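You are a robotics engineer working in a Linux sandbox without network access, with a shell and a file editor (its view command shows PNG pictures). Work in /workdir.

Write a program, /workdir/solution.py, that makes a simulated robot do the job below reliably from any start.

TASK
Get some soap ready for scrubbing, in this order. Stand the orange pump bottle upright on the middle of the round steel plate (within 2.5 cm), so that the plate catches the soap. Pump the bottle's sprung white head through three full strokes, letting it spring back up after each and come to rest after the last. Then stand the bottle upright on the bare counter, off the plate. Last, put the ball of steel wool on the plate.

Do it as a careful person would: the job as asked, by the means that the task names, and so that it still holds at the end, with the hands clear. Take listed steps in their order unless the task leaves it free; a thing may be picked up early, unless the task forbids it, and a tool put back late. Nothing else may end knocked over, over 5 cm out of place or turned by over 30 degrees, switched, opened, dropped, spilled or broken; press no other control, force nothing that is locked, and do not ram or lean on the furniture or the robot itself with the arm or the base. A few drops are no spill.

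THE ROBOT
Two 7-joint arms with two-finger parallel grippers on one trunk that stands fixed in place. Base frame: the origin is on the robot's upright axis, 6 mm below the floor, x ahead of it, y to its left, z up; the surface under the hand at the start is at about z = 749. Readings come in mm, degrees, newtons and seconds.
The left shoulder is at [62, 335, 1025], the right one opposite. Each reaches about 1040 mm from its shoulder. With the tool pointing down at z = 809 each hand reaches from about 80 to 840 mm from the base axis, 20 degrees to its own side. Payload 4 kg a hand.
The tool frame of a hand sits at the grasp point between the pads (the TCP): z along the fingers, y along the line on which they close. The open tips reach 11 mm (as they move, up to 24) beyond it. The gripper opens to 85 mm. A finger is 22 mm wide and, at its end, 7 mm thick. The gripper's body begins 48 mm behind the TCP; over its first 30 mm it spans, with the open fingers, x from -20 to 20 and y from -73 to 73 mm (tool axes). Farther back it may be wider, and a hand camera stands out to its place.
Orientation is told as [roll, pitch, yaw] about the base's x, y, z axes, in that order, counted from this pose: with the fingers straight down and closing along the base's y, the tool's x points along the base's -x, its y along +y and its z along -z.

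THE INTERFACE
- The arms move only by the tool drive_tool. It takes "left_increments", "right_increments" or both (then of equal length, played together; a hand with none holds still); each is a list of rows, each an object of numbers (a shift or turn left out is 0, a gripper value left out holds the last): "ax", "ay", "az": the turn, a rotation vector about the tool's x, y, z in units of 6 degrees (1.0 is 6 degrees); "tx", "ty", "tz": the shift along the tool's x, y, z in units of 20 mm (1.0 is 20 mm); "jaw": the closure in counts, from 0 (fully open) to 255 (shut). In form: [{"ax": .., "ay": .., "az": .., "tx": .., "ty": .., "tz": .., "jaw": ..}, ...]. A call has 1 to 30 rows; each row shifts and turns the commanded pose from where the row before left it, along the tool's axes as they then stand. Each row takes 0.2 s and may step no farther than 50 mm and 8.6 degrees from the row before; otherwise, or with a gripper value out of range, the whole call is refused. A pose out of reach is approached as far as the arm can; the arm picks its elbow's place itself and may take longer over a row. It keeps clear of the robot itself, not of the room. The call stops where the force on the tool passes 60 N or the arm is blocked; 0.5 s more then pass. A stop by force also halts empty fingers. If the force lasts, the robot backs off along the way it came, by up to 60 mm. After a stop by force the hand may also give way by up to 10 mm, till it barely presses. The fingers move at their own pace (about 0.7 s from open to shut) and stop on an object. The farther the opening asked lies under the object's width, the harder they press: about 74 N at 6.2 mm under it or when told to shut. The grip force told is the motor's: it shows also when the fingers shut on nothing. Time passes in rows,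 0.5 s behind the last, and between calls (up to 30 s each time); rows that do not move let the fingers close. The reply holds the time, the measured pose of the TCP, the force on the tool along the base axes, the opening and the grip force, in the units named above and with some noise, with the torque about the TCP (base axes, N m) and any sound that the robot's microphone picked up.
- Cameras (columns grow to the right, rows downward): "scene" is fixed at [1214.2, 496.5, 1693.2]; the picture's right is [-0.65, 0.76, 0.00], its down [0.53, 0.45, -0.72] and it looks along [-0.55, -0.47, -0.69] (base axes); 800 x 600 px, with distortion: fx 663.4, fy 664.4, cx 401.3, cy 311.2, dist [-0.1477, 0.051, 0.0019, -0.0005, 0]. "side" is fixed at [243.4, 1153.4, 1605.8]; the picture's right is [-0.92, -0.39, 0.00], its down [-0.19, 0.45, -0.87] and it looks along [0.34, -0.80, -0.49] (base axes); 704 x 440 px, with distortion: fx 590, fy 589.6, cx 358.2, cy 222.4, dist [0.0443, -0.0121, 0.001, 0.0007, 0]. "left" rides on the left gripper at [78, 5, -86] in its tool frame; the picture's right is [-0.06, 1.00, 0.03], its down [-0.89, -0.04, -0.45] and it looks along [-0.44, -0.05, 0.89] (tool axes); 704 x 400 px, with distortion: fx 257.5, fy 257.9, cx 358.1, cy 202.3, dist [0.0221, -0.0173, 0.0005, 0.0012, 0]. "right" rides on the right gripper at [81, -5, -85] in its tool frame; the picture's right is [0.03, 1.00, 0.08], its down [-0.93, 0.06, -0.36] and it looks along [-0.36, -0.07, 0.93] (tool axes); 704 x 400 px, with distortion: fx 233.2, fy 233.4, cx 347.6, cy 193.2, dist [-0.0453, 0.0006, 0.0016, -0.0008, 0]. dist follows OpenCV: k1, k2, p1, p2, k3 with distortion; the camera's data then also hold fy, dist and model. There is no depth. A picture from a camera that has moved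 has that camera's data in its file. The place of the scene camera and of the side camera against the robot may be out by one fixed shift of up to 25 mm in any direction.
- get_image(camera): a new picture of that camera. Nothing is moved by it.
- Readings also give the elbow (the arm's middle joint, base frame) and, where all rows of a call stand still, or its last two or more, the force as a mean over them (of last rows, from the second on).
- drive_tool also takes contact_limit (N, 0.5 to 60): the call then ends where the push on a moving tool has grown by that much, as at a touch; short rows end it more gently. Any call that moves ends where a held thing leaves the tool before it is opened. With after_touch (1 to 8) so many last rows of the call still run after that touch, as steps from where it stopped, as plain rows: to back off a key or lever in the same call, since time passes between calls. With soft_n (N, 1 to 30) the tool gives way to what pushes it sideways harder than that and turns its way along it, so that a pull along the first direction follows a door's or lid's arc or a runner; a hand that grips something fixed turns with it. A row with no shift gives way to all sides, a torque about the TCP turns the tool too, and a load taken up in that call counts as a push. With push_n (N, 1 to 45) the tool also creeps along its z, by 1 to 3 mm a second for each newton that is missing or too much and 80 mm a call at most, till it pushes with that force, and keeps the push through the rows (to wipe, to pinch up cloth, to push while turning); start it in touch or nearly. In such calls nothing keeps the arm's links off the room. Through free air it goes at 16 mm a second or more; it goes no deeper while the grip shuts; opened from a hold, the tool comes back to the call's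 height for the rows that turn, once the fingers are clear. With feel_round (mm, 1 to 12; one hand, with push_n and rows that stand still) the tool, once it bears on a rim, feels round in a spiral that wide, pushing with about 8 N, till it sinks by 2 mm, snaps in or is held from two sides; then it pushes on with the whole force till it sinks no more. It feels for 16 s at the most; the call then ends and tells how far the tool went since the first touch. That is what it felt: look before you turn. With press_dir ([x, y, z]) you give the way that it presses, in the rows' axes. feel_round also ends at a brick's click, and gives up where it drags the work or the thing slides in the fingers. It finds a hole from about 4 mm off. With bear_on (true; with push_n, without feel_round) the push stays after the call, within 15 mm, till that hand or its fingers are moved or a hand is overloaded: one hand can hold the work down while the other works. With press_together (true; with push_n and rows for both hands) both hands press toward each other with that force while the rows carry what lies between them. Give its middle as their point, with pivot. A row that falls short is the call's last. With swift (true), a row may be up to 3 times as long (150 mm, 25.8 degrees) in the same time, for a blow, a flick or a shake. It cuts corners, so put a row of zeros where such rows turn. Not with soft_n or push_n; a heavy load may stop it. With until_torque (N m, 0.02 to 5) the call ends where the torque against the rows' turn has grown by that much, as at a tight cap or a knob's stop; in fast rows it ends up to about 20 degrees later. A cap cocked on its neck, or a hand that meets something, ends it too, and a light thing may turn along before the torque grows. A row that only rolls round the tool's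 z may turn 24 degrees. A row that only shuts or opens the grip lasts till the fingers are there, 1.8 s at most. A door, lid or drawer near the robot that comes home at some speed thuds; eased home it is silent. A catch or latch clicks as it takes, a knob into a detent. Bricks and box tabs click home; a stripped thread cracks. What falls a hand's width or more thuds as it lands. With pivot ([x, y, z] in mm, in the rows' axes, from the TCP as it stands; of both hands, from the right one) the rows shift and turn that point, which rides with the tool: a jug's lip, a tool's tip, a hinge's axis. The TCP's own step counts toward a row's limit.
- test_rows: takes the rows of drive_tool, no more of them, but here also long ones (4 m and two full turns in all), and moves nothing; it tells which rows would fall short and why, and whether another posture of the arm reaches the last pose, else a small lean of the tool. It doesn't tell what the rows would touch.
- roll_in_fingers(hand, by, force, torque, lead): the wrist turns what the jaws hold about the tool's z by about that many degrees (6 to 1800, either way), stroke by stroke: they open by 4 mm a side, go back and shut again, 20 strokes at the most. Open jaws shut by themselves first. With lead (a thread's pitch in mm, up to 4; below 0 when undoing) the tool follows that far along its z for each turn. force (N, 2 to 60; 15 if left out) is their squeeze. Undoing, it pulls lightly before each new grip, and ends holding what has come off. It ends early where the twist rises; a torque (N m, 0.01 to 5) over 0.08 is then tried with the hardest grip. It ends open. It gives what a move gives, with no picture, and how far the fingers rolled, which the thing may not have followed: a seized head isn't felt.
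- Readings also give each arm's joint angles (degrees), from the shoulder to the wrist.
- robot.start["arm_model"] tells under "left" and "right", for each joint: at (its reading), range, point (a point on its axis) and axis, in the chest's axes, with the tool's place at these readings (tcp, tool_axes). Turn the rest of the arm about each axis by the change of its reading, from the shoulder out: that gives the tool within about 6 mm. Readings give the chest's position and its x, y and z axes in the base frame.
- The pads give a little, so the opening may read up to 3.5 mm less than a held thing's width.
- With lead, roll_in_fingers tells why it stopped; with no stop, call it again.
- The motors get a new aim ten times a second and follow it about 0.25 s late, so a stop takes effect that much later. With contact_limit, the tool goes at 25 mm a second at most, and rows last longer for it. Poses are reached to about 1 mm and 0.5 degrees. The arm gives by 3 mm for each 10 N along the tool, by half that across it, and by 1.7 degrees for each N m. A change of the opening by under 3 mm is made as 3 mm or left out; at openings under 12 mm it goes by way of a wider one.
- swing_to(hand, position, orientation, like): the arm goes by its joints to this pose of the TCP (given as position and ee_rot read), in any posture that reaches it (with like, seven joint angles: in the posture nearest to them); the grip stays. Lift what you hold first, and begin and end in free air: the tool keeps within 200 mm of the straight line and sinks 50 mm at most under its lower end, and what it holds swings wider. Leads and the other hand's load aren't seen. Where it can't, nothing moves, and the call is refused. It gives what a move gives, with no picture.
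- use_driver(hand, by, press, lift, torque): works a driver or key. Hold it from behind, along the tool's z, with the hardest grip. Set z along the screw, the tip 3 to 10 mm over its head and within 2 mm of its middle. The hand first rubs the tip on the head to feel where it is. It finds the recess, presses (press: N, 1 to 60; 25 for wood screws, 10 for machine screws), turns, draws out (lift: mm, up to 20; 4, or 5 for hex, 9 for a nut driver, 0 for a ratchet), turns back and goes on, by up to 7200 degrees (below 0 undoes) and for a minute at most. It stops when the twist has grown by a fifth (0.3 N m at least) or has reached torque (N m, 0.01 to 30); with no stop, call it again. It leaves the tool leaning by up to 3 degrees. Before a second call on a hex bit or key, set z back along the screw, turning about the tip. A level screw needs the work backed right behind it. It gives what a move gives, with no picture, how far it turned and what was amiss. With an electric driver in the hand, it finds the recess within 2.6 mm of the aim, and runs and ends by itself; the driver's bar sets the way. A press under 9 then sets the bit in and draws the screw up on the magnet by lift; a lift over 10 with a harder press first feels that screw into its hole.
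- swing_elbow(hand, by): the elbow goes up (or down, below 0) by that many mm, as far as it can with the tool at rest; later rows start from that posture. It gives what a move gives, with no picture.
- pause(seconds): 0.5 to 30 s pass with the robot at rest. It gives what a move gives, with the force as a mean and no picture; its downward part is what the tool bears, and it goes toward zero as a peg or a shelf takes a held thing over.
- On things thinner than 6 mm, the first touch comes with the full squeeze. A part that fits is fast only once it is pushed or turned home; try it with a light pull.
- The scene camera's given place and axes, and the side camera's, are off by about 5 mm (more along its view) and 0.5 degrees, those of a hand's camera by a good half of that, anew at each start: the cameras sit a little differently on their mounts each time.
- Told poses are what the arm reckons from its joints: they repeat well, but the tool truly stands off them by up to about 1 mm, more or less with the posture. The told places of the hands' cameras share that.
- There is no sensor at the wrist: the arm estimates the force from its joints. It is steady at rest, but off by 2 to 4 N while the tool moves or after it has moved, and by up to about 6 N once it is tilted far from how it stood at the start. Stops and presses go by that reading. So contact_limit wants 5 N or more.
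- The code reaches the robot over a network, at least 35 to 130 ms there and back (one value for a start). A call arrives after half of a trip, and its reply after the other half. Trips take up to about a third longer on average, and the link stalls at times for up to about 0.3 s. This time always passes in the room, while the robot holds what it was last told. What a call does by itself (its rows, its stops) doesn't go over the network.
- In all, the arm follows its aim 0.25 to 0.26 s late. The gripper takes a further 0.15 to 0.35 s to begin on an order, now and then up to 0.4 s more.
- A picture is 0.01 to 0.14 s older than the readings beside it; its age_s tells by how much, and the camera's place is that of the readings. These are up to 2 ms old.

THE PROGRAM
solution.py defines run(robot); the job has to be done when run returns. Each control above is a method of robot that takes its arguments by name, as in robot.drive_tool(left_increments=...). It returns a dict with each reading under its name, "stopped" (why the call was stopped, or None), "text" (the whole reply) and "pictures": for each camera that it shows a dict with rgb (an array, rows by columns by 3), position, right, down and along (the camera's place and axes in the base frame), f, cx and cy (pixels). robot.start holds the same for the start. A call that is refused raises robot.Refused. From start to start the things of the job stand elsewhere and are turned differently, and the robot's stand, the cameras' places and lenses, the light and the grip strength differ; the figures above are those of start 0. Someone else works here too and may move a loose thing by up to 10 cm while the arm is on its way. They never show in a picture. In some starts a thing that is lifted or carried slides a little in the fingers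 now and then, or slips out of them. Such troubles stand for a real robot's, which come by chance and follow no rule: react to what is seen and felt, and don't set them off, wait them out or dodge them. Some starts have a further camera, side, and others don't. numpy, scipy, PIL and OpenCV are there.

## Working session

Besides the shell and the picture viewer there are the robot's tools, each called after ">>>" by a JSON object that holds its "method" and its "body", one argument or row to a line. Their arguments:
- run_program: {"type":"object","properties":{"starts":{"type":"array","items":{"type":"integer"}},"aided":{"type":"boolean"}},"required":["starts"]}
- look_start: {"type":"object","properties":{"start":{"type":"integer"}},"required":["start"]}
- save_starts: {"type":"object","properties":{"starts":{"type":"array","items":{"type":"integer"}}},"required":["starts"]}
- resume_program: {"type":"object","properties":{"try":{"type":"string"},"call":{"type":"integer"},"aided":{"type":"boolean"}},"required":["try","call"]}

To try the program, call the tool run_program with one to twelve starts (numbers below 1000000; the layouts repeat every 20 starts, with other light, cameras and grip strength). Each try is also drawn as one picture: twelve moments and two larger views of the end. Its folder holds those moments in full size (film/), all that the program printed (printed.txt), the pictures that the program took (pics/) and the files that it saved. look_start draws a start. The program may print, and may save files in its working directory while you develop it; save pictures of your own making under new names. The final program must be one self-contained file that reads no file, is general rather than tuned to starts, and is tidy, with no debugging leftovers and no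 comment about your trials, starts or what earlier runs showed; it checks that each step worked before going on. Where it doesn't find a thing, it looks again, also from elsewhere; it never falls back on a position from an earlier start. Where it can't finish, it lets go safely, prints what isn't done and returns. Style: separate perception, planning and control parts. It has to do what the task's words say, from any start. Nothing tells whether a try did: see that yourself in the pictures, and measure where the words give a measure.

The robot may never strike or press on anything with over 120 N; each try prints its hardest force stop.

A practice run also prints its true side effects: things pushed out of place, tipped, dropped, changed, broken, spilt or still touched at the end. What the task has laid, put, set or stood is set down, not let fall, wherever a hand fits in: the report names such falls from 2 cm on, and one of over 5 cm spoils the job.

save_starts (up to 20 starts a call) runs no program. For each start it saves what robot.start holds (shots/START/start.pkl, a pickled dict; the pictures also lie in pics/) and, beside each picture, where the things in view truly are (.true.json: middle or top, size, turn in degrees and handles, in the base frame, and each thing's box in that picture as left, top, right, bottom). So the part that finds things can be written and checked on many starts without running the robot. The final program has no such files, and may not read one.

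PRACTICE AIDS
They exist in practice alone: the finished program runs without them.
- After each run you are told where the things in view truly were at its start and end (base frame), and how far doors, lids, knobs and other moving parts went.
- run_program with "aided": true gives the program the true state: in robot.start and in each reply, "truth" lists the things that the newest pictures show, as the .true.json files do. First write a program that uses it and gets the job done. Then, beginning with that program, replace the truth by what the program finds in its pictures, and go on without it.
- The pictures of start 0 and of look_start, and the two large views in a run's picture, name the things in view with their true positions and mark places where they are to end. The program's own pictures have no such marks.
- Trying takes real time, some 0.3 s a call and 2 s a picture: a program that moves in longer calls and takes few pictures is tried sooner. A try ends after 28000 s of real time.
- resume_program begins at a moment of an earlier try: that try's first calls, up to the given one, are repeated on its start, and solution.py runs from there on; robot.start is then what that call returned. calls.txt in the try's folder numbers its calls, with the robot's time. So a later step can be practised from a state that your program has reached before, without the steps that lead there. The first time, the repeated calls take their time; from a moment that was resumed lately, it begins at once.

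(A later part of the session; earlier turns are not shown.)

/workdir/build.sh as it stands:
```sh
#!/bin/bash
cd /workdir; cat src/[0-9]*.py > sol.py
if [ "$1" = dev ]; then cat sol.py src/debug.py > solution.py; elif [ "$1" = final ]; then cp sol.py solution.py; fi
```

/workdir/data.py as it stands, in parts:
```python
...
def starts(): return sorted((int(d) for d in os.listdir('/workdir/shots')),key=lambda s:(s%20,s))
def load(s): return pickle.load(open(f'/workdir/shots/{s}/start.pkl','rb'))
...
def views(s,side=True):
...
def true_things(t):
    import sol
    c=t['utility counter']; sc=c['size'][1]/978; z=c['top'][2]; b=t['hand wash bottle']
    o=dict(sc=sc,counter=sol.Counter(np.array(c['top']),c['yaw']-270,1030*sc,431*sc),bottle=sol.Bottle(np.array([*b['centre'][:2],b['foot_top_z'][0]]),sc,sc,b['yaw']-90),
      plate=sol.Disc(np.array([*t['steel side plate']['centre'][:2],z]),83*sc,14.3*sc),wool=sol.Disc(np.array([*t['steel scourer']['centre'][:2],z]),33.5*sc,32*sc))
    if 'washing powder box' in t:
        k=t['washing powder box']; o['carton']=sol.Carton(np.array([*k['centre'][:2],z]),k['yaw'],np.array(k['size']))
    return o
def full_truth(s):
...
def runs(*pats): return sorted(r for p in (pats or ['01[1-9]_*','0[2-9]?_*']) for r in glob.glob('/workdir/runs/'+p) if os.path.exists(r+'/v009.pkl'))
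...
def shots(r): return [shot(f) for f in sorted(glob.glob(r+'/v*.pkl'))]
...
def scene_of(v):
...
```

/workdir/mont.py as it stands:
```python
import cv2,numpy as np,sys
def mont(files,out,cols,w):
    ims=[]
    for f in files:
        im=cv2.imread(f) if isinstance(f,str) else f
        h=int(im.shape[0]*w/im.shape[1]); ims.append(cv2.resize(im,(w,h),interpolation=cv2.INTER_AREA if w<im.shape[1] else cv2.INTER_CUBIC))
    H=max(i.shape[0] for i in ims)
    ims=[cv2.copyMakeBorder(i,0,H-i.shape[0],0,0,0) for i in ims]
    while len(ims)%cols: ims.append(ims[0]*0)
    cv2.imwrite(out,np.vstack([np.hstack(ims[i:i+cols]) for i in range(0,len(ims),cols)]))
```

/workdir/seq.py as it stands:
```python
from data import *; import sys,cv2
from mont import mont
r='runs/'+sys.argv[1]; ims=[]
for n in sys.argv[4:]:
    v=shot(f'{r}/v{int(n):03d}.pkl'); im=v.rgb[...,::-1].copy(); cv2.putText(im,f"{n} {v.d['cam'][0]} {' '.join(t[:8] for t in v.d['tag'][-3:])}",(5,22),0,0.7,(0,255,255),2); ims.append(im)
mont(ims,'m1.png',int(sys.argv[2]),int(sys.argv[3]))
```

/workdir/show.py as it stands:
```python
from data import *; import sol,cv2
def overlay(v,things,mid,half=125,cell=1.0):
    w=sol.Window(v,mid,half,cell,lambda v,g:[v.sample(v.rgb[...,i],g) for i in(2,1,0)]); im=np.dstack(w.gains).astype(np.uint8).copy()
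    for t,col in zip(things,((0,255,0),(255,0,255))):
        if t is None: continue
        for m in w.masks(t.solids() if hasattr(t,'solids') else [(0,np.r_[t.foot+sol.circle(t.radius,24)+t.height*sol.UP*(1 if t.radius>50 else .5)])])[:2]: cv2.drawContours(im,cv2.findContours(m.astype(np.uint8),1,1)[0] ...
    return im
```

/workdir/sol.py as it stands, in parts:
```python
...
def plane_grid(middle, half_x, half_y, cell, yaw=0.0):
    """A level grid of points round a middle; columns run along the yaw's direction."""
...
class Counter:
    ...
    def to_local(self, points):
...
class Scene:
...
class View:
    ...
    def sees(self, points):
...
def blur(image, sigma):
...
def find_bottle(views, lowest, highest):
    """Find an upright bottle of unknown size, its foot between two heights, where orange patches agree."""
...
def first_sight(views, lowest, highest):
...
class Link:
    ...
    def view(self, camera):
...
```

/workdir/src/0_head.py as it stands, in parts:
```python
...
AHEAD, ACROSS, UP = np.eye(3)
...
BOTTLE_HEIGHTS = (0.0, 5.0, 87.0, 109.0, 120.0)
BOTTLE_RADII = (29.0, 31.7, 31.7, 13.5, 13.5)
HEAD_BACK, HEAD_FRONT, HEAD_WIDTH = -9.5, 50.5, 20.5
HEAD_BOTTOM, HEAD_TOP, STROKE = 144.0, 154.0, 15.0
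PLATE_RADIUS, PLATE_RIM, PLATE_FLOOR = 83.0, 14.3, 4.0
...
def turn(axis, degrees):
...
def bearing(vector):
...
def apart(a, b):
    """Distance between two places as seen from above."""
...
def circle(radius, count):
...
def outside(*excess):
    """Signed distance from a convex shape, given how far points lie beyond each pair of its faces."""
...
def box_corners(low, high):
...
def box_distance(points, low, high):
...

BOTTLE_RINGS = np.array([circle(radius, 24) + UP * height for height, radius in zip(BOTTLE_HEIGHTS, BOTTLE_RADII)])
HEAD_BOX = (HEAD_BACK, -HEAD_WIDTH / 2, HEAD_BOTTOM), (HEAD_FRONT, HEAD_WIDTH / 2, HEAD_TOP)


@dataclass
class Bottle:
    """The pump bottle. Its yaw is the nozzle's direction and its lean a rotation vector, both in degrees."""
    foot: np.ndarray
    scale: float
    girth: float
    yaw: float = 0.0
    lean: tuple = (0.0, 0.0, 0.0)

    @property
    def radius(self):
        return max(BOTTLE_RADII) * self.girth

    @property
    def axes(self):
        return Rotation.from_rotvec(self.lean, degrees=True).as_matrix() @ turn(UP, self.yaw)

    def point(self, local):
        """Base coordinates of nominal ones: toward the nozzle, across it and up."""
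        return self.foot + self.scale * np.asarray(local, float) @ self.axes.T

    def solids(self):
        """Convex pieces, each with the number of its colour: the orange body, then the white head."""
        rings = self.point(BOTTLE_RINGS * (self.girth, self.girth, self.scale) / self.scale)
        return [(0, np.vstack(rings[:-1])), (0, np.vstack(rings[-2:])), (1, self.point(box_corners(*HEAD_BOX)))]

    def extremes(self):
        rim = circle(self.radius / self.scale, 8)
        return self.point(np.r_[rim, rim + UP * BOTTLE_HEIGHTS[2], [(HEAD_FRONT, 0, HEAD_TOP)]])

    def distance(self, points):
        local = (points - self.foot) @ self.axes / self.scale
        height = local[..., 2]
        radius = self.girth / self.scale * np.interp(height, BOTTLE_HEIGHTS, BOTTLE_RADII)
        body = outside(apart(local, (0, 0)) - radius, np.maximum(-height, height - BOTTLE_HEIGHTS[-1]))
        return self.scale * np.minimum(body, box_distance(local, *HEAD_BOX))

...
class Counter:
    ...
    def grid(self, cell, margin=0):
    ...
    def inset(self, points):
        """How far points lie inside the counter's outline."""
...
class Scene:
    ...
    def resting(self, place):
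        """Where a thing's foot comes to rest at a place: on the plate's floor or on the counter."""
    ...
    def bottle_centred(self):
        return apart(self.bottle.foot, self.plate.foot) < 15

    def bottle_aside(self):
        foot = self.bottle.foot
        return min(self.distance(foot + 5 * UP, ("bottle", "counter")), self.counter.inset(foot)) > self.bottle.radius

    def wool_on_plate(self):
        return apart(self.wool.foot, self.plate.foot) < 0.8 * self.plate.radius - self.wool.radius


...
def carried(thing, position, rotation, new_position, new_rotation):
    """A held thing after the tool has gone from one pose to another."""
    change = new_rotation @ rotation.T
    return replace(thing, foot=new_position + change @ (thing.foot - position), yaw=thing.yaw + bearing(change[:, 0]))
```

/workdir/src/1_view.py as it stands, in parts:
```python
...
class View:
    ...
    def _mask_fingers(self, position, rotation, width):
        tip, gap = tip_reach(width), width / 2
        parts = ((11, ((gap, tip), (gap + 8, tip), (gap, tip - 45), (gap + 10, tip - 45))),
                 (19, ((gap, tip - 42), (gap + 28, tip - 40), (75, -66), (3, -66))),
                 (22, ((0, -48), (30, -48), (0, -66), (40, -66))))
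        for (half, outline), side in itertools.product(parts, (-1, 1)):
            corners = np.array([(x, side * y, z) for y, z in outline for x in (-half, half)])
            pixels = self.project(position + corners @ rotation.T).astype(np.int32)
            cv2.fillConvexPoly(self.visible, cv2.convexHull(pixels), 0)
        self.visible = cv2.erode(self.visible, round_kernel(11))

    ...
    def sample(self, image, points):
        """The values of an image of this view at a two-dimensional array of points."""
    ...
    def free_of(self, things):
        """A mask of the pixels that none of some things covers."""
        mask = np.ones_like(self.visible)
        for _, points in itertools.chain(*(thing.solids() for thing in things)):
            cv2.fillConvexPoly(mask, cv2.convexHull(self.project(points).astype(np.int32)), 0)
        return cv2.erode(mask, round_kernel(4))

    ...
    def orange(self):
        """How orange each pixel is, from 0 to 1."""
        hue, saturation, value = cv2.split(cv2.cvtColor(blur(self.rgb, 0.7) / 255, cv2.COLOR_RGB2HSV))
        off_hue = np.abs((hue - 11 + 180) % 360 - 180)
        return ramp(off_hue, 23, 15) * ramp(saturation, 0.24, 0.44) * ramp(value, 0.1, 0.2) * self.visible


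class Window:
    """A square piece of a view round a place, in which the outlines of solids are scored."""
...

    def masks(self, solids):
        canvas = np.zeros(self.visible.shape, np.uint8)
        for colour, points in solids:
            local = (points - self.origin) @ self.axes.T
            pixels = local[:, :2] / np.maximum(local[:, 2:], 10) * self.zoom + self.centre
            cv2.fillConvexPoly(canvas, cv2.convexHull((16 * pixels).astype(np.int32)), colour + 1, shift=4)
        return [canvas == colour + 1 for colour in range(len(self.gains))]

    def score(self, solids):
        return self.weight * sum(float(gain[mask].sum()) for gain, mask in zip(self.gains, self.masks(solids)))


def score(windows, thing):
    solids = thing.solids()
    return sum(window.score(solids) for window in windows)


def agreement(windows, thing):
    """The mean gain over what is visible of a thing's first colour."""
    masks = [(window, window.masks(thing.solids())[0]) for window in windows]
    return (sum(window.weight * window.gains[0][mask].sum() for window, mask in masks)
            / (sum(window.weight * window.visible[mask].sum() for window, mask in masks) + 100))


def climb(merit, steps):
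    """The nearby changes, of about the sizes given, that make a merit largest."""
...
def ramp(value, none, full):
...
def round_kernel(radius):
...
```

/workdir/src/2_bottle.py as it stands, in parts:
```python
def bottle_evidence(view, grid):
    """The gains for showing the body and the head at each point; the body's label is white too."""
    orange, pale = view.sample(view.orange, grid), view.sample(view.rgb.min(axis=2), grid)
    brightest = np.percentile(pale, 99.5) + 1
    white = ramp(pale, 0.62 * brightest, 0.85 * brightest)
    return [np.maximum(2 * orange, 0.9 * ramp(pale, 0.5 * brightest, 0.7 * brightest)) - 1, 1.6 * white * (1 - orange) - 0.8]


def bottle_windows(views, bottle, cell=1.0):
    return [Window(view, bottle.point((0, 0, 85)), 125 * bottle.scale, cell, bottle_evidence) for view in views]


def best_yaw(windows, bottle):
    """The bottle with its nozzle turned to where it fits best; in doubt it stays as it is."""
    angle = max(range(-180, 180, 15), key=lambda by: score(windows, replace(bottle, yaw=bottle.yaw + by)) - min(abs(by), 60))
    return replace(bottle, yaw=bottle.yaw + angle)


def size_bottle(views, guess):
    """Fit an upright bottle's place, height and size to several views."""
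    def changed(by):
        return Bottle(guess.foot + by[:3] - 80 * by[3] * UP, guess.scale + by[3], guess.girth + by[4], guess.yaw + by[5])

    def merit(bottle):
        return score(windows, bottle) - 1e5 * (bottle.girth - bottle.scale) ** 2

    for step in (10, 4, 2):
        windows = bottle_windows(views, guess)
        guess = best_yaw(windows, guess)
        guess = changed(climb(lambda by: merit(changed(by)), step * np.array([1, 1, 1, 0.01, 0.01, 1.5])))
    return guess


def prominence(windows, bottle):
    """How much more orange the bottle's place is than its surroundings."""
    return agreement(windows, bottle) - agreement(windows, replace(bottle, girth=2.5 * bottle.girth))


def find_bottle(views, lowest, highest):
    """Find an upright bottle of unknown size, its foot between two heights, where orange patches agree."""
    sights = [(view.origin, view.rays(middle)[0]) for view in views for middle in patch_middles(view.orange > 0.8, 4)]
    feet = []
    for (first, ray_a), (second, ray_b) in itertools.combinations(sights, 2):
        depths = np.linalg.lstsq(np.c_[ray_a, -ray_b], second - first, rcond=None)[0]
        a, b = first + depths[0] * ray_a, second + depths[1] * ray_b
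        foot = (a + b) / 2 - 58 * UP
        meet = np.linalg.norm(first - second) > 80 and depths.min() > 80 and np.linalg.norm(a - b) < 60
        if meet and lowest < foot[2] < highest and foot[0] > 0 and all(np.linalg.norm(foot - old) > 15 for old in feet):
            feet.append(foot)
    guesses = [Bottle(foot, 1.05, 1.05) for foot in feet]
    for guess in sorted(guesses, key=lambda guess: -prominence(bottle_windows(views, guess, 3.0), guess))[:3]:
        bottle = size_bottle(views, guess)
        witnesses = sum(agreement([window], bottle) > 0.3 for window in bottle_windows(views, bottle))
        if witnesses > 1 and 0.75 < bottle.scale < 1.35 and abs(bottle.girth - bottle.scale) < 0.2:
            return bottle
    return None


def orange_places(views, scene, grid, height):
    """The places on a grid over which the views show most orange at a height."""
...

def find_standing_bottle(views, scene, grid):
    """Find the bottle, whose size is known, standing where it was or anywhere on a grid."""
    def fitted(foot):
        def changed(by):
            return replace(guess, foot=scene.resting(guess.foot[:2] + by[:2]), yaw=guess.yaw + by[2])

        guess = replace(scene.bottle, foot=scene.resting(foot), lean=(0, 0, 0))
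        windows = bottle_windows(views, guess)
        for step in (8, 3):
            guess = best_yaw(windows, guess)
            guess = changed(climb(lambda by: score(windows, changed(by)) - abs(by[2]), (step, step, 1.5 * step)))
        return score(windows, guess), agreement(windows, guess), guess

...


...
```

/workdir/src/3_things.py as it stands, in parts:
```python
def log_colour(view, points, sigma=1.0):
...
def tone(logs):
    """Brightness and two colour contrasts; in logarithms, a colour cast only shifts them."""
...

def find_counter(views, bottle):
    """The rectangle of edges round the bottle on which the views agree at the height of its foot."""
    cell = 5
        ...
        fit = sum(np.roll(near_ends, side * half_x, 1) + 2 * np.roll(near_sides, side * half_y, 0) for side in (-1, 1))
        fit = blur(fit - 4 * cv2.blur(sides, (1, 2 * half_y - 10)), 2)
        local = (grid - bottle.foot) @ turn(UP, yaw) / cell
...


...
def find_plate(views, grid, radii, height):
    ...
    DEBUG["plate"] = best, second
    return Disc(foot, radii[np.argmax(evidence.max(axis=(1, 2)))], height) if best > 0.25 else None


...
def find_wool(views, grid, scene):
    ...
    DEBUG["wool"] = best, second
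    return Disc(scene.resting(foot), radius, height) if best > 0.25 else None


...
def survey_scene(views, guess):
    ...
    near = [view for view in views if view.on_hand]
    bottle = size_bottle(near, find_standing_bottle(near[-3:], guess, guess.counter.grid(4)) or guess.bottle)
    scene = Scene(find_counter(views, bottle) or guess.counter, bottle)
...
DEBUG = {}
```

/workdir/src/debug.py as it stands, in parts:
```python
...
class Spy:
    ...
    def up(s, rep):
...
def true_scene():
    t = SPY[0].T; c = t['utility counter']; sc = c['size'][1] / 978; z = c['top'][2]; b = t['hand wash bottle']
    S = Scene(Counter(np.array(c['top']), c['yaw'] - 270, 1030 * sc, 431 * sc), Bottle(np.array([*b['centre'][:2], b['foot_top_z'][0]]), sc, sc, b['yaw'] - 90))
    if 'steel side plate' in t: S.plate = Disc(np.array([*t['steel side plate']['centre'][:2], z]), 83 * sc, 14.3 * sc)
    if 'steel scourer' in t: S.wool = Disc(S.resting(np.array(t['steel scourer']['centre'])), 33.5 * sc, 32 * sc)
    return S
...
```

View /workdir/m1.png

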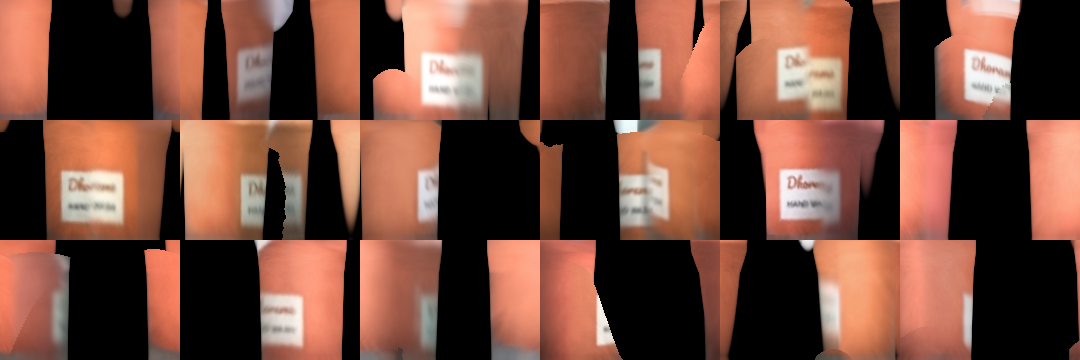

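```bash
cd /workdir && export OMP_NUM_THREADS=1 && python - <<'E'
import re
p='src/0_head.py'; s=open(p).read()
a=s.index('BOTTLE_RINGS = '); b=s.index('@dataclass\nclass Carton')
s=s[:a]+'''BOTTLE_RINGS = np.array([circle(radius, 24) + UP * height for height, radius in zip(BOTTLE_HEIGHTS, BOTTLE_RADII)])
LABEL_STRIPS = np.array([[circle(max(BOTTLE_RADII), 18)[side] + UP * height for side in (strip, strip + 1)
                          for height in LABEL_HEIGHTS] for strip in range(-3, 3)])
HEAD_BOX = (HEAD_BACK, -HEAD_WIDTH / 2, HEAD_BOTTOM), (HEAD_FRONT, HEAD_WIDTH / 2, HEAD_TOP)


@dataclass
class Bottle:
    """The pump bottle. Its own axes run toward the nozzle, across it and from the foot to the head."""
    foot: np.ndarray
    axes: np.ndarray
    scale: float
    girth: float

    @property
    def radius(self):
        return max(BOTTLE_RADII) * self.girth

    @property
    def upright(self):
        return self.axes[2, 2] > 0.98

    @property
    def yaw(self):
        """Where the nozzle of a standing bottle points, or the head of a fallen one."""
        return bearing(self.axes[:, 0 if self.upright else 2])

    def moved(self, foot, change):
        return replace(self, foot=foot, axes=change @ self.axes)

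    def righting(self):
        """The rotation vector that stands it up."""
        return Rotation.align_vectors([UP], [self.axes[:, 2]])[0].as_rotvec()

    def point(self, local):
        return self.foot + self.scale * np.asarray(local, float) @ self.axes.T

    def solids(self, eye):
        """Convex pieces from back to front, each with the number of its colour: body, head or label."""
        stretch = np.array([self.girth, self.girth, self.scale])
        rings, seen_from = self.point(BOTTLE_RINGS * stretch / self.scale), (eye - self.foot) @ self.axes / stretch
        facing = LABEL_STRIPS.mean(axis=1)[:, :2] @ seen_from[:2] > max(BOTTLE_RADII) ** 2
        body = [(0, np.vstack(rings[:-1])), (0, np.vstack(rings[-2:]))]
        body += [(2, strip) for strip in self.point(LABEL_STRIPS[facing] * stretch / self.scale)]
        head = [(1, self.point(box_corners(*HEAD_BOX)))]
        return body + head if seen_from[2] > BOTTLE_HEIGHTS[-1] else head + body

    def extremes(self):
        rim = circle(self.radius / self.scale, 8)
        return self.point(np.r_[rim, rim + UP * BOTTLE_HEIGHTS[2], [(HEAD_FRONT, 0, HEAD_TOP)]])

    def distance(self, points):
        local = (points - self.foot) @ self.axes / self.scale
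        height = local[..., 2]
        radius = self.girth / self.scale * np.interp(height, BOTTLE_HEIGHTS, BOTTLE_RADII)
        body = outside(apart(local, (0, 0)) - radius, np.maximum(-height, height - BOTTLE_HEIGHTS[-1]))
        return self.scale * np.minimum(body, box_distance(local, *HEAD_BOX))


@dataclass
class Disc:
    """A round thing that lies flat. Its profile lists shares of its height and of its radius there."""
    foot: np.ndarray
    radius: float
    height: float
    yaw = 0.0
    profile = ()

    def moved(self, foot, _):
        return replace(self, foot=foot)

    def righting(self):
        return np.zeros(3)

    def solids(self, _):
        return [(0, np.vstack([self.foot + circle(out * self.radius, 16) + up * self.height * UP for up, out in self.profile]))]

    def extremes(self):
        return self.foot + circle(self.radius, 8)

    def distance(self, points):
        height = points[..., 2] - self.foot[2]
        return outside(apart(points, self.foot) - self.radius, np.maximum(-height, height - self.height))


class Wool(Disc):
    profile = ((0, 0.6), (0.2, 0.9), (0.5, 1), (0.8, 0.9), (1, 0.6))


class Plate(Disc):
    profile = ((0, 0.8), (1, 1))

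    def distance(self, points):
        hollow = np.minimum(0.8 * self.radius - apart(points, self.foot), points[..., 2] - self.foot[2] - PLATE_FLOOR)
        return np.maximum(super().distance(points), hollow)


'''+s[b:]
s=s.replace('''    def solids(self):
        return [(0, self.foot + box''','''    def solids(self, _):
        return [(0, self.foot + box''')
s=s.replace('BOTTLE_RADII = (29.0, 31.7, 31.7, 13.5, 13.5)\n','BOTTLE_RADII = (29.0, 31.7, 31.7, 13.5, 13.5)\nLABEL_HEIGHTS = (17.0, 70.0)\n')
s=s.replace("return replace(thing, foot=new_position + change @ (thing.foot - position), yaw=thing.yaw + bearing(change[:, 0]))","return thing.moved(new_position + change @ (thing.foot - position), change)")
s=s.replace("return apart(self.bottle.foot, self.plate.foot) < 15","return self.bottle.upright and apart(self.bottle.foot, self.plate.foot) < 15")
s=s.replace('''        return min(self.distance(foot + 5 * UP, ("bottle", "counter")), self.counter.inset(foot)) > self.bottle.radius''','''        room = min(self.distance(foot + 5 * UP, ("bottle", "counter")), self.counter.inset(foot))
        return self.bottle.upright and room > self.bottle.radius''')
s=s.replace("< 0.8 * self.plate.radius - self.wool.radius","< 0.9 * self.plate.radius - self.wool.radius")
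open(p,'w').write(s)

p='src/1_view.py'; s=open(p).read()
s=s.replace("thing.solids() for thing in things","thing.solids(self.origin) for thing in things")
s=s.replace('''    def masks(self, solids):
        canvas = np.zeros(self.visible.shape, np.uint8)
        for colour, points in solids:''','''    def masks(self, thing):
        canvas = np.zeros(self.visible.shape, np.uint8)
        for colour, points in thing.solids(self.origin):''')
a=s.index('\n    def score(self, solids)'); b=s.index('def agreement')
s=s[:a]+'''

def score(windows, thing):
    return sum(window.weight * float(gain[mask].sum())
               for window in windows for gain, mask in zip(window.gains, window.masks(thing)))


'''+s[b:]
s=s.replace("window.masks(thing.solids())[0]","window.masks(thing)[0]")
open(p,'w').write(s)

p='src/2_bottle.py'; s=open(p).read()
a=s.index('def prominence'); b=s.index('def find_standing_bottle')
s='''def bottle_evidence(view, grid):
    """The gains for showing the body, the head and the label at each point."""
    orange, pale = view.sample(view.orange, grid), view.sample(view.rgb.min(axis=2), grid)
    pale /= np.percentile(pale, 99.5) + 1
    return [2 * orange - 1, 1.6 * ramp(pale, 0.62, 0.85) * (1 - orange) - 0.8, 0.6 * ramp(pale, 0.4, 0.7) - 0.7 * orange - 0.3]


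def bottle_windows(views, bottle, cell=1.0):
    return [Window(view, bottle.point((0, 0, 85)), 125 * bottle.scale, cell, bottle_evidence) for view in views]


def best_yaw(windows, bottle, trust):
    """The bottle with its nozzle turned to where it fits best; each degree of turning costs some trust."""
    turned = {angle: bottle.moved(bottle.foot, turn(UP, angle)) for angle in range(-180, 180, 15)}
    return turned[max(turned, key=lambda angle: score(windows, turned[angle]) - trust * min(abs(angle), 60))]


def size_bottle(views, guess):
    """Fit an upright bottle's place, height and size to several views."""
    def changed(by):
        return Bottle(guess.foot + by[:3] - 80 * by[3] * UP, turn(UP, guess.yaw + by[5]), guess.scale + by[3], guess.girth + by[4])

    def merit(bottle):
        return score(windows, bottle) - 1e5 * (bottle.girth - bottle.scale) ** 2

    for step in (10, 4, 2):
        windows = bottle_windows(views, guess)
        guess = best_yaw(windows, guess, 1)
        guess = changed(climb(lambda by: merit(changed(by)), step * np.array([1, 1, 1, 0.01, 0.01, 1.5])))
    return guess


'''+s[a:b].replace("Bottle(foot, 1.05, 1.05)","Bottle(foot, np.eye(3), 1.05, 1.05)")+'''def slide_bottle(views, scene, guess):
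    """Slide and turn the bottle over what it rests on till it fits the views."""
    def changed(by):
        foot = guess.foot + (*by[:2], 0)
        return guess.moved(scene.resting(foot) if guess.upright else foot, turn(UP, by[2]))

    windows = bottle_windows(views, guess)
    for step in (8, 3):
        guess = best_yaw(windows, guess, 10)
        guess = changed(climb(lambda by: score(windows, changed(by)) - 5 * abs(by[2]), (step, step, 1.5 * step)))
    return guess


def lay_bottle(views, bottle, place):
    """Fit the bottle lying round a place, where one of its ends may be propped up."""
    def lying(x, y, z, heading, roll, rise):
        axes = turn(UP, heading) @ turn(ACROSS, 90 - rise) @ turn(UP, roll)
        return replace(bottle, foot=middle + (x, y, z) - 55 * bottle.scale * axes[:, 2], axes=axes)

    middle, pose = place + bottle.radius * UP, np.zeros(6)
    windows = [Window(view, middle, 150 * bottle.scale, 1.5, bottle_evidence) for view in views]
    for step in (10, 5, 3):
        tries = [pose + (0, 0, 0, heading, roll, 0) for heading in range(0, 360, 20) for roll in range(0, 360, 30)]
        pose = max(tries, key=lambda pose: score(windows, lying(*pose)))
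        pose = pose + climb(lambda by: score(windows, lying(*(pose + by))), step * np.array([1, 1, 1, 1, 2, 1]))
    return lying(*pose)


def find_known_bottle(views, scene, grid):
    """Find the bottle where it was or anywhere on a grid. Only several views can tell that it has fallen."""
    old = scene.bottle
    guesses = [replace(old, foot=scene.resting(place), axes=turn(UP, old.yaw))
               for place in (old.foot, *orange_places(views, scene, grid, 60 * old.scale))]
    fits = [slide_bottle(views, scene, guess) for guess in (guesses if old.upright or len(views) > 1 else [old])]
    if len(views) > 1:
        fits += [lay_bottle(views, old, place) for place in orange_places(views, scene, grid, old.radius)]
    bottle = max(fits, key=lambda fit: agreement(bottle_windows(views, fit), fit, slack=1500))
    DEBUG["bottle"] = agreement(bottle_windows(views, bottle), bottle)
    return bottle if agreement(bottle_windows(views, bottle), bottle) > 0.3 else None


def find_held_bottle(view, bottle):
    """The bottle as it hangs in the fingers, where it may have slid."""
    windows = bottle_windows([view], bottle)
    shift = climb(lambda by: score(windows, replace(bottle, foot=bottle.foot + by)) - 2 * by @ by, (4, 4, -6))
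    return replace(bottle, foot=bottle.foot + shift)


'''
s=s.replace("bottle = max(fits, key=lambda fit: agreement(bottle_windows(views, fit), fit, slack=1500))","bottle = max(fits, key=lambda fit: score(bottle_windows(views, fit), fit))")
open(p,'w').write(s)

p='src/3_things.py'; s=open(p).read()
s=s.replace("return Disc(foot, radii","return Plate(foot, radii").replace("return Disc(scene.resting(foot)","return Wool(scene.resting(foot)")
s=s.replace("find_standing_bottle","find_known_bottle")
open(p,'w').write(s)
for p in ('data.py','src/debug.py'):
    s=open(p).read()
    s=s.replace("sc,sc,b['yaw']-90)","sol.turn(sol.UP,b['yaw']-90),sc,sc)").replace("sc, sc, b['yaw'] - 90)","turn(UP, b['yaw'] - 90), sc, sc)")
    s=s.replace("plate=sol.Disc","plate=sol.Plate").replace("wool=sol.Disc","wool=sol.Wool").replace("plate = Disc","plate = Plate").replace("wool = Disc","wool = Wool")
    open(p,'w').write(s)
s=open('show.py').read(); s=re.sub(r"w\.masks\(.*\)\[:2\]","w.masks(t)[:2]",s); open('show.py','w').write(s)
E
python -c "
import pickle,scipy,sys; print(scipy.__version__,sys.version); d=pickle.load(open('runs/013_start7/v026.pkl','rb')); print(d['T']['hand wash bottle'], d['T']['hand wash pump'])"; ls runs/013_start7 | tail -1; ./build.sh; time python t_s.py
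```

```text
1.16.1 3.13.15 (main, Aug  5 2026, 12:25:43) [GCC 15.3.0]
{'name': 'hand wash bottle', 'centre': [633.0, 25.0, 757.0], 'size': [68.0, 68.0, 126.0], 'yaw': 30.0, 'tilt': 89, 'foot_top_z': [708.0, 806.0]} {'name': 'hand wash pump', 'centre': [603.0, 114.0, 773.0], 'moves': 'slides', 'axis': [0.48, -0.88, -0.02], 'now': -0.0, 'shut_open': [0.0, 15.0]}
v027.pklmultiprocessing.pool.RemoteTraceback: 
"""
Traceback (most recent call last):
  File "/workdir/t_s.py", line 9, in f
    g=sol.first_sight([v for v in F if v.d['cam']!='side'],z-560,z-120) or sol.first_sight(F,z-560,z-120); S=sol.survey_scene(V,g); D=sol.DEBUG
                                                                                                             ~~~~~~~~~~~~~~~~^^^^^
  File "/workdir/sol.py", line 768, in survey_scene
    bottle = size_bottle(near, find_known_bottle(near[-3:], guess, guess.counter.grid(4)) or guess.bottle)
                                                                   ^^^^^^^^^^^^^
AttributeError: 'NoneType' object has no attribute 'counter'
"""

The above exception was the direct cause of the following exception:

Traceback (most recent call last):
  File "/workdir/t_s.py", line 15, in <module>
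    R=Pool(2).map(f,runs(*sys.argv[1:])); E=np.array([r[1] for r in R]); print('l r f b|l r f b|B s|P r e e2|W e e2|K yaw h|t'); print(np.nanpercentile(E,[0,15,50,85,100],axis=0))
AttributeError: 'NoneType' object has no attribute 'counter'

real	1m3.322s
user	1m52.662s
sys	0m5.799s
```

```bash
cd /workdir && export OMP_NUM_THREADS=1 && cat > t_f.py <<'E'
from data import *; import sol,time,sys
from multiprocessing import Pool
np.set_printoptions(precision=0,suppress=True,linewidth=200)
def ce(c,tc): m=tc.to_local(c.middle); return [m[0]-(c.length-tc.length)/2,m[0]+(c.length-tc.length)/2,m[1]-(c.depth-tc.depth)/2,m[1]+(c.depth-tc.depth)/2]
def f(r):
    if isinstance(r,int): st,V=views(r); T=true_things(full_truth(r)); T.pop('sc'); T=sol.Scene(**T)
    else: V=[v for v in shots(r)[:9] if not v.d['tag'] or v.d['tag'][-1] in('get_bearings','__init__')]; T=scene_of(V[0]); st=V[0].d['st']
    z=min(st[h+'_position'][2] for h in sol.HANDS); t0=time.time()
    g=sol.first_sight([v for v in V if v.rgb.shape[0]!=440],z-560,z-120)
    return str(r)[-11:],np.r_[sol.apart(g.bottle.foot,T.bottle.foot),(g.bottle.foot-T.bottle.foot)[2],1000*(g.bottle.scale-T.bottle.scale),ce(g.counter,T.counter),time.time()-t0] if g else np.full(8,np.nan)
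R=Pool(2).map(f,runs(*sys.argv[1:])+(starts() if len(sys.argv)<2 else [])); E=np.array([r[1] for r in R]); print('xy z s l r f b t'); print(np.nanpercentile(E,[0,10,50,90,100],axis=0))
print('none',[n for n,e in R if np.isnan(e[0])])
for n,e in R:
    if np.abs(e[[0,1,4,5,6]]).max()>50: print(n,e)
E
time python t_f.py
```

```text
xy z s l r f b t
[[   0.  -49. -152.  -43.   -7.  -21.  -55.    1.]
 [   2.  -10.  -48.  -20.   -5.  -12.  -20.    1.]
 [   3.   -3.   -4.    2.    2.    0.    5.    1.]
 [   6.    3.   15.   57.    9.    7.   16.    2.]
 [  40.    9.   83.  405.  369.   14.   38.    2.]]
none ['/012_start9', '5042', '9', '5049']
3 [   6.  -10. -152.  125.   14.    2.  -55.    1.]
5051 [  4.   3. -11. 405. 369.  -1.  -2.   1.]
5055 [  6.   0.  -8. 153. 118.   6.   5.   1.]
real	0m41.311s
user	1m15.984s
sys	0m3.208s
```

```bash
cd /workdir && export OMP_NUM_THREADS=1; python seq.py 012_start9 3 560 1 2 3 4 5 6
```

```text
(no output)
```

View /workdir/m1.png

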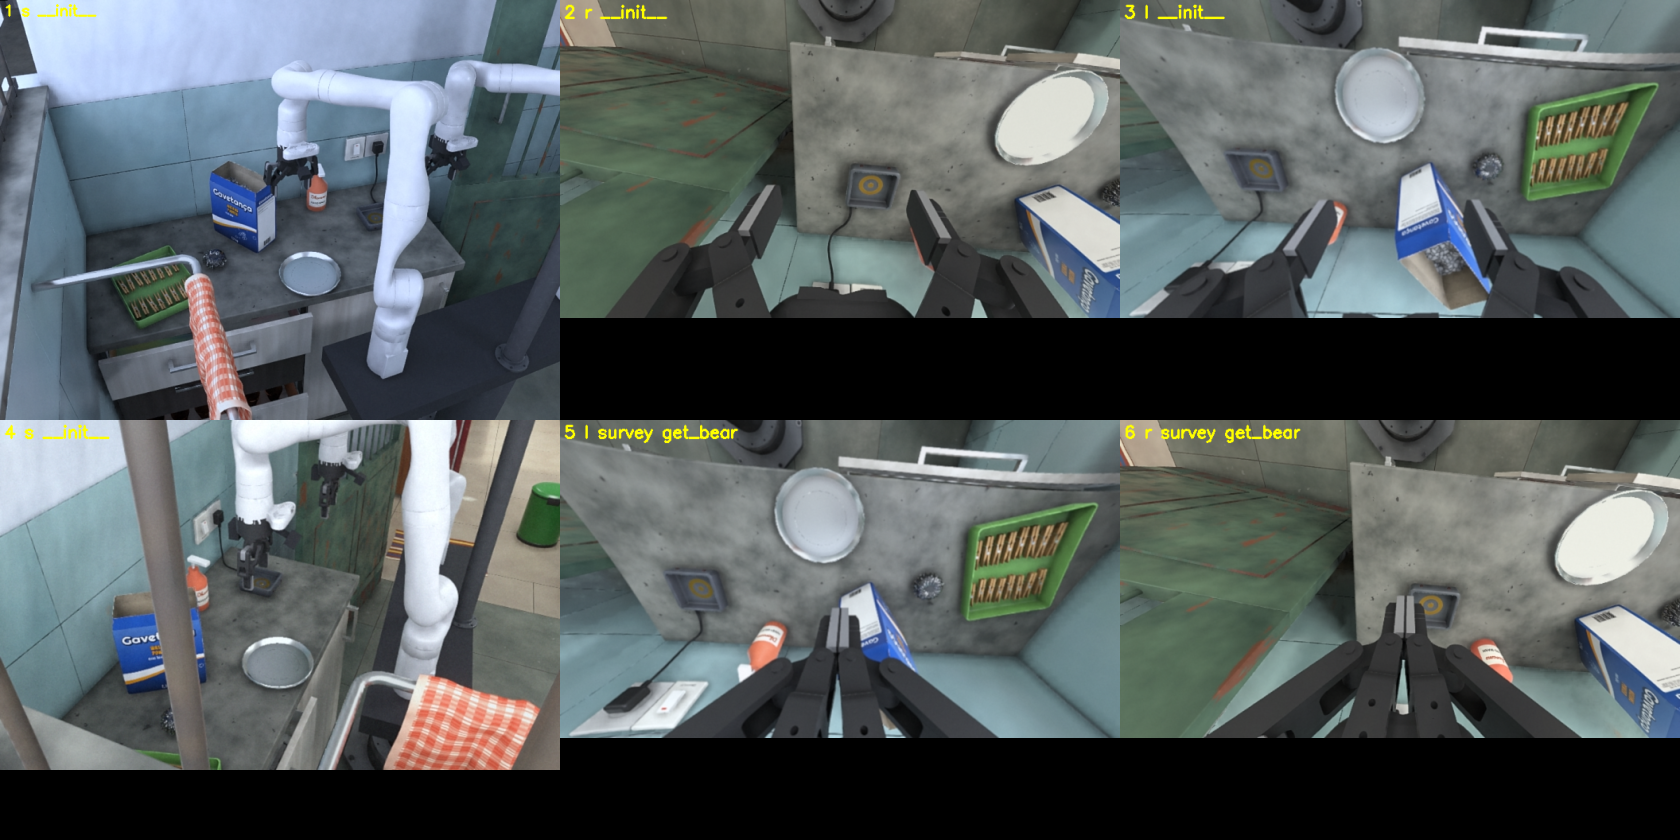

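```bash
cd /workdir && export OMP_NUM_THREADS=1 && cat > t_x.py <<'E'
from show import *; from mont import mont
np.set_printoptions(precision=2,suppress=True,linewidth=200)
V=[v for v in shots('runs/012_start9')[:6] if v.d['cam']!='side']; T=scene_of(V[0]); z=min(V[0].d['st'][h+'_position'][2] for h in sol.HANDS)
print(T.bottle.foot,T.bottle.scale,T.bottle.yaw,z)
sb=sol.size_bottle; ims=[]
def f(v,g):
    b=sb(v,g); print(g.foot,'->',b.foot,b.scale,b.girth,b.yaw,[round(float(sol.agreement([w],b)),2) for w in sol.bottle_windows(v,b)]); ims.extend(overlay(x,[T.bottle,b],b.point((0,0,85))) for x in v); return b
sol.size_bottle=f
print(sol.find_bottle(V,z-560,z-120)); mont(ims[:5],'m1.png',5,250)
E
python t_x.py
```

```text
[710. 241. 776.] 1.1134969325153374 169.00000000000003 1053.0
NoneTraceback (most recent call last):
  File "/workdir/t_x.py", line 9, in <module>
    print(sol.find_bottle(V,z-560,z-120)); mont(ims[:5],'m1.png',5,250)
                                           ~~~~^^^^^^^^^^^^^^^^^^^^^^^^
  File "/workdir/mont.py", line 7, in mont
    H=max(i.shape[0] for i in ims)
ValueError: max() iterable argument is empty
```

View /workdir/m1.png

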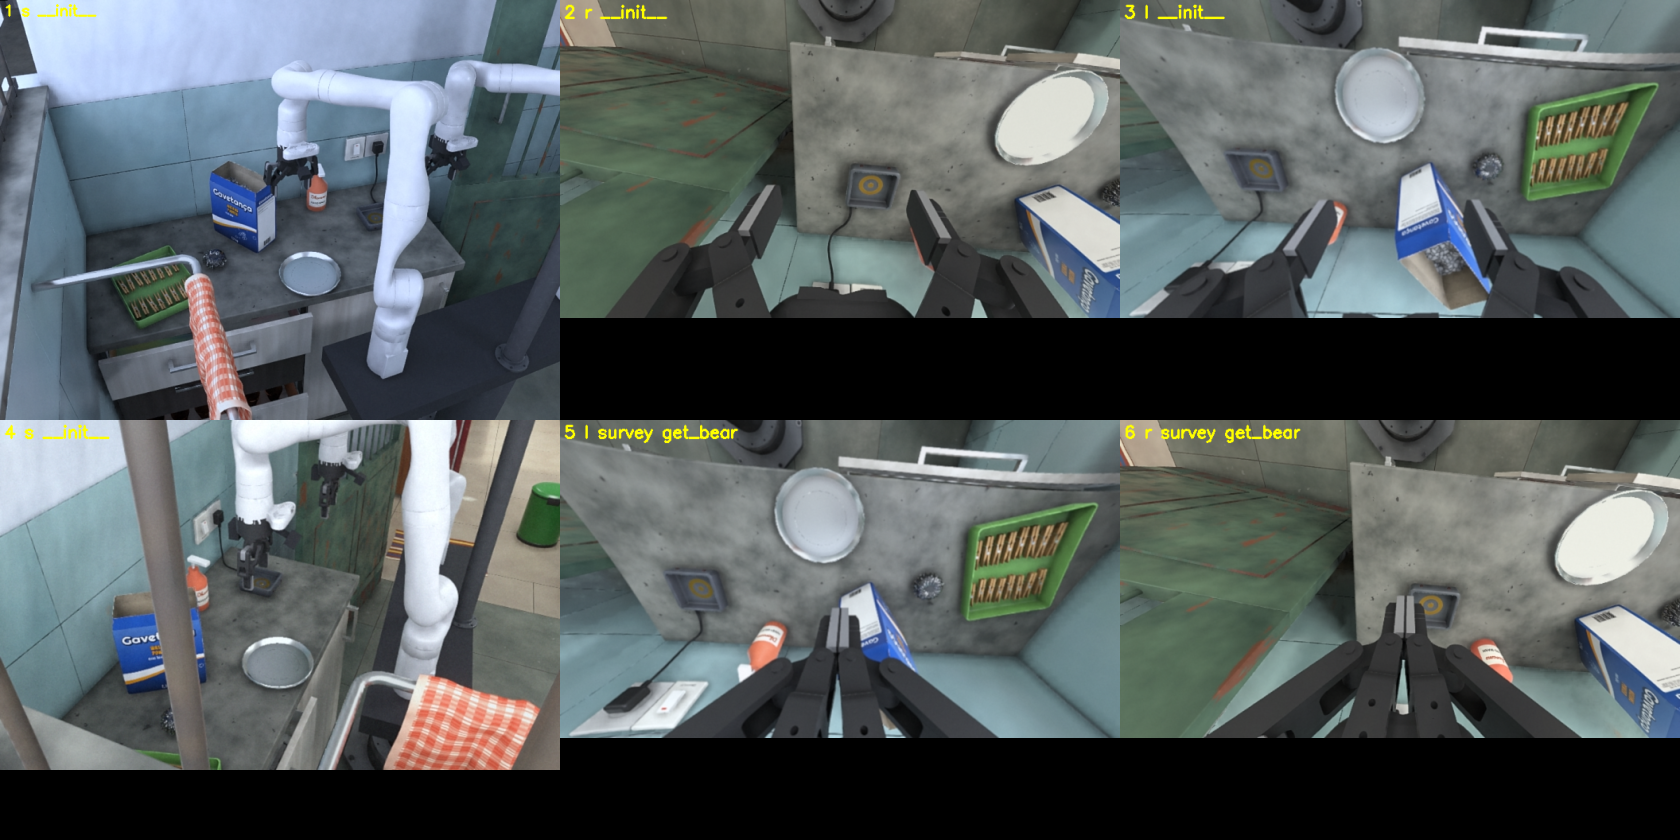

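```bash
cd /workdir && export OMP_NUM_THREADS=1 && python - <<'E'
p='src/1_view.py'; s=open(p).read()
s=s.replace("self.visible = cv2.erode(self.visible, round_kernel(11))","self.visible = cv2.erode(self.visible, round_kernel(11)) | (self.orange > 0.8)")
s=s.replace(" * ramp(value, 0.1, 0.2) * self.visible"," * ramp(value, 0.1, 0.2)")
open(p,'w').write(s)
p='src/2_bottle.py'; s=open(p).read()
a=s.index('def prominence'); b=s.index('def find_bottle')
s=s[:a]+'''def prominence(views, bottle):
    """How much more orange the bottle's place is than its surroundings."""
    windows = bottle_windows(views, bottle, 3.0)
    bottle = best_yaw(windows, bottle, 0)
    return agreement(windows, bottle) - agreement(windows, replace(bottle, girth=2.5 * bottle.girth))


'''+s[b:]
s=s.replace("-prominence(bottle_windows(views, guess, 3.0), guess)","-prominence(views, guess)")
open(p,'w').write(s)
E
./build.sh; python t_x.py; time python t_f.py
```

```text
[710. 241. 776.] 1.1134969325153374 169.00000000000003 1053.0
[708.24 260.8  777.79] -> [708.12 233.17 778.21] 1.0816970222197233 1.086291847130528 170.8749007807116 [0.12, 0.05, 0.87, 0.94, 0.93]
Bottle(foot=array([708.12, 233.17, 778.21]), axes=array([[-0.99, -0.16,  0.  ],
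       [ 0.16, -0.99,  0.  ],
       [ 0.  ,  0.  ,  1.  ]]), scale=np.float64(1.0816970222197233), girth=np.float64(1.086291847130528))
xy z s l r f b t
[[   0.  -49. -117.  -36.  -14.  -21.  -78.    1.]
 [   2.   -9.  -38.  -18.   -5.  -12.  -17.    1.]
 [   3.   -3.   -3.    1.    2.    0.    5.    1.]
 [   6.    3.   13.   54.    8.    7.   15.    1.]
 [  80.   59.   83.  405.  370.   14.   38.    2.]]
none ['5042', '5049']
9 [  80.   59. -117.   83.  -14.    2.  -78.    1.]
5051 [  4.   3. -11. 405. 370.  -1.  -2.   1.]
5055 [  6.   0.   5. 153. 118.   6.   5.   1.]
real	0m42.376s
user	1m21.224s
sys	0m1.307s
```

```bash
cd /workdir && export OMP_NUM_THREADS=1 && cat > t_x.py <<'E'
from show import *; from mont import mont
ims=[]
for r in (5051,5055):
    st,V=views(r,False); T=true_things(full_truth(r)); c=T['counter']; G=sol.plane_grid(c.middle,1000,330,5,c.yaw)
    for v in V:
        im=(v.sample(v.rgb,G)*v.sees(G)[...,None]).astype(np.uint8)[...,::-1].copy(); cv2.drawContours(im,cv2.findContours((c.inset(G)>-12).astype(np.uint8),1,1)[0],-1,(0,255,0),1); ims.append(im[::-1])
mont(ims,'m1.png',3,520)
E
python t_x.py
```

```text
(no output)
```

View /workdir/m1.png

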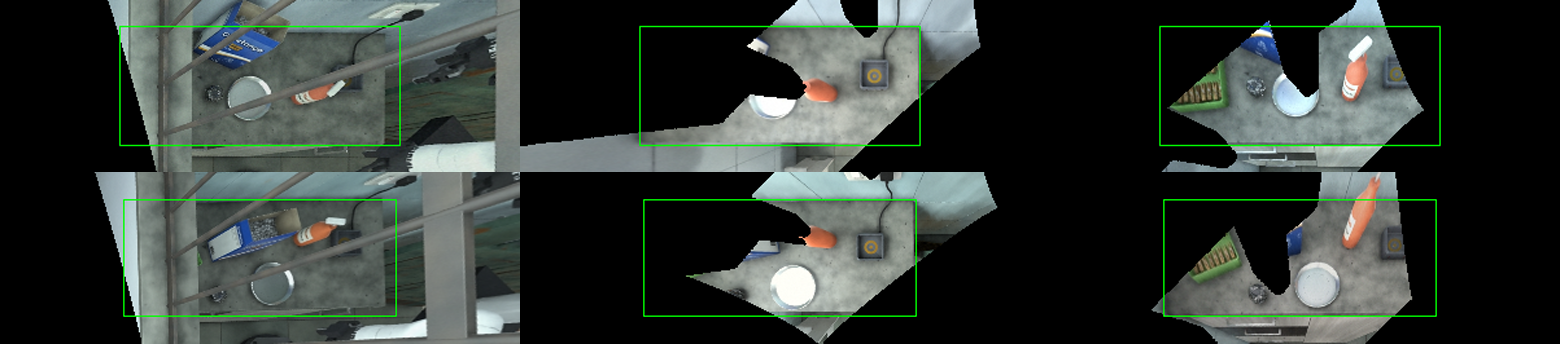

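```bash
cd /workdir && export OMP_NUM_THREADS=1 && python - <<'E'
p='src/3_things.py'; s=open(p).read()
s=s.replace('''def find_counter(views, bottle):''','''def likeness(views, grid, place):
    """How much each point looks like the usual ground round a place, from 0 to 1."""
    alike, total = np.zeros(grid.shape[:2]), 0.5
    for view in views:
        tones, seen = tone(log_colour(view, grid)), view.sees(grid)
        around = seen & (apart(grid, place) < 130)
        if around.sum() > 300:
            unlike = (tones - np.median(tones[around], axis=0)) / (0.5, 0.1, 0.06)
            alike, total = alike + seen * np.exp(-np.sum(unlike ** 2, axis=-1)), total + seen
    return alike / total


def find_counter(views, bottle):''')
s=s.replace('''        fit = blur(fit - 4''','''        fit += 2 * np.roll(cv2.blur(likeness(views, grid, bottle.foot), (21, 2 * half_y)), 12 - half_x, 1)
        fit = blur(fit - 4''')
open(p,'w').write(s)
E
./build.sh; time python t_f.py; python t_s.py; python t_near.py
```

```text
xy z s l r f b t
[[   0.  -49. -117.  -36.  -69.  -21.  -78.    1.]
 [   2.   -9.  -38.  -18.   -5.  -12.  -17.    1.]
 [   3.   -3.   -3.    0.    1.    0.    5.    1.]
 [   6.    3.   13.   35.    6.    7.   15.    2.]
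 [  80.   59.   83.   83.   36.   14.   38.    2.]]
none ['5042', '5049']
9 [  80.   59. -117.   83.  -69.    2.  -78.    1.]
l r f b|l r f b|B s|P r e e2|W e e2|K yaw h|t
[[-29. -11. -14. -27. -24.  -6.  -5.  -5.   1. -46.   1.  -5.  30.  16.   1.  46.  19.   1.  -8.  -4.   6.]
 [-15.  -4.  -6.  -4. -20.  -5.   0.   0.   1. -23.   1.  -0.  42.  18.   2.  54.  21.   3.  -1.   1.   6.]
 [ -2.   2.  -1.   5. -11.   1.   2.   5.   2.  -4.   3.   2.  59.  21.   3.  61.  24.   5.   1.   8.   7.]
 [  7.   6.   6.  13.  -4.   3.   8.   8.   5.   5.   4.   3.  67.  24.   6.  66.  28.   8.   2.  15.   8.]
 [ 34.   8.  11.  15.   4.   5.   9.  13.   6.  16.   5.   3.  78.  27.   9.  72.  31.  53.   8.  18.   8.]]
2_start1 [-3.  3.  3. -1. -9.  2.  1.  8.  1.  8.  1.  3. 70. 20.  1. 57. 24. 53. -8.  5.  8.]
real	0m49.277s
user	1m35.215s
sys	0m1.048s
multiprocessing.pool.RemoteTraceback: 
"""
Traceback (most recent call last):
  File "/workdir/t_near.py", line 14, in f
    S.bottle=replace(S.bottle,foot=T.bottle.foot+n(),yaw=T.bottle.yaw+rng.normal(0,3)); S.plate=replace(S.plate,foot=T.plate.foot+n()); S.wool=replace(S.wool,foot=T.wool.foot+n())
             ~~~~~~~^^^^^^^^^^^^^^^^^^^^^^^^^^^^^^^^^^^^^^^^^^^^^^^^^^^^^^^^^^^^^^^^^^
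TypeError: Bottle.__init__() got an unexpected keyword argument 'yaw'
"""

The above exception was the direct cause of the following exception:

Traceback (most recent call last):
  File "/workdir/t_near.py", line 25, in <module>
    R=sum(Pool(2).map(f,runs(*sys.argv[1:])),[])
          ~~~~~~~~~~~^^^^^^^^^^^^^^^^^^^^^^^
TypeError: Bottle.__init__() got an unexpected keyword argument 'yaw'
```

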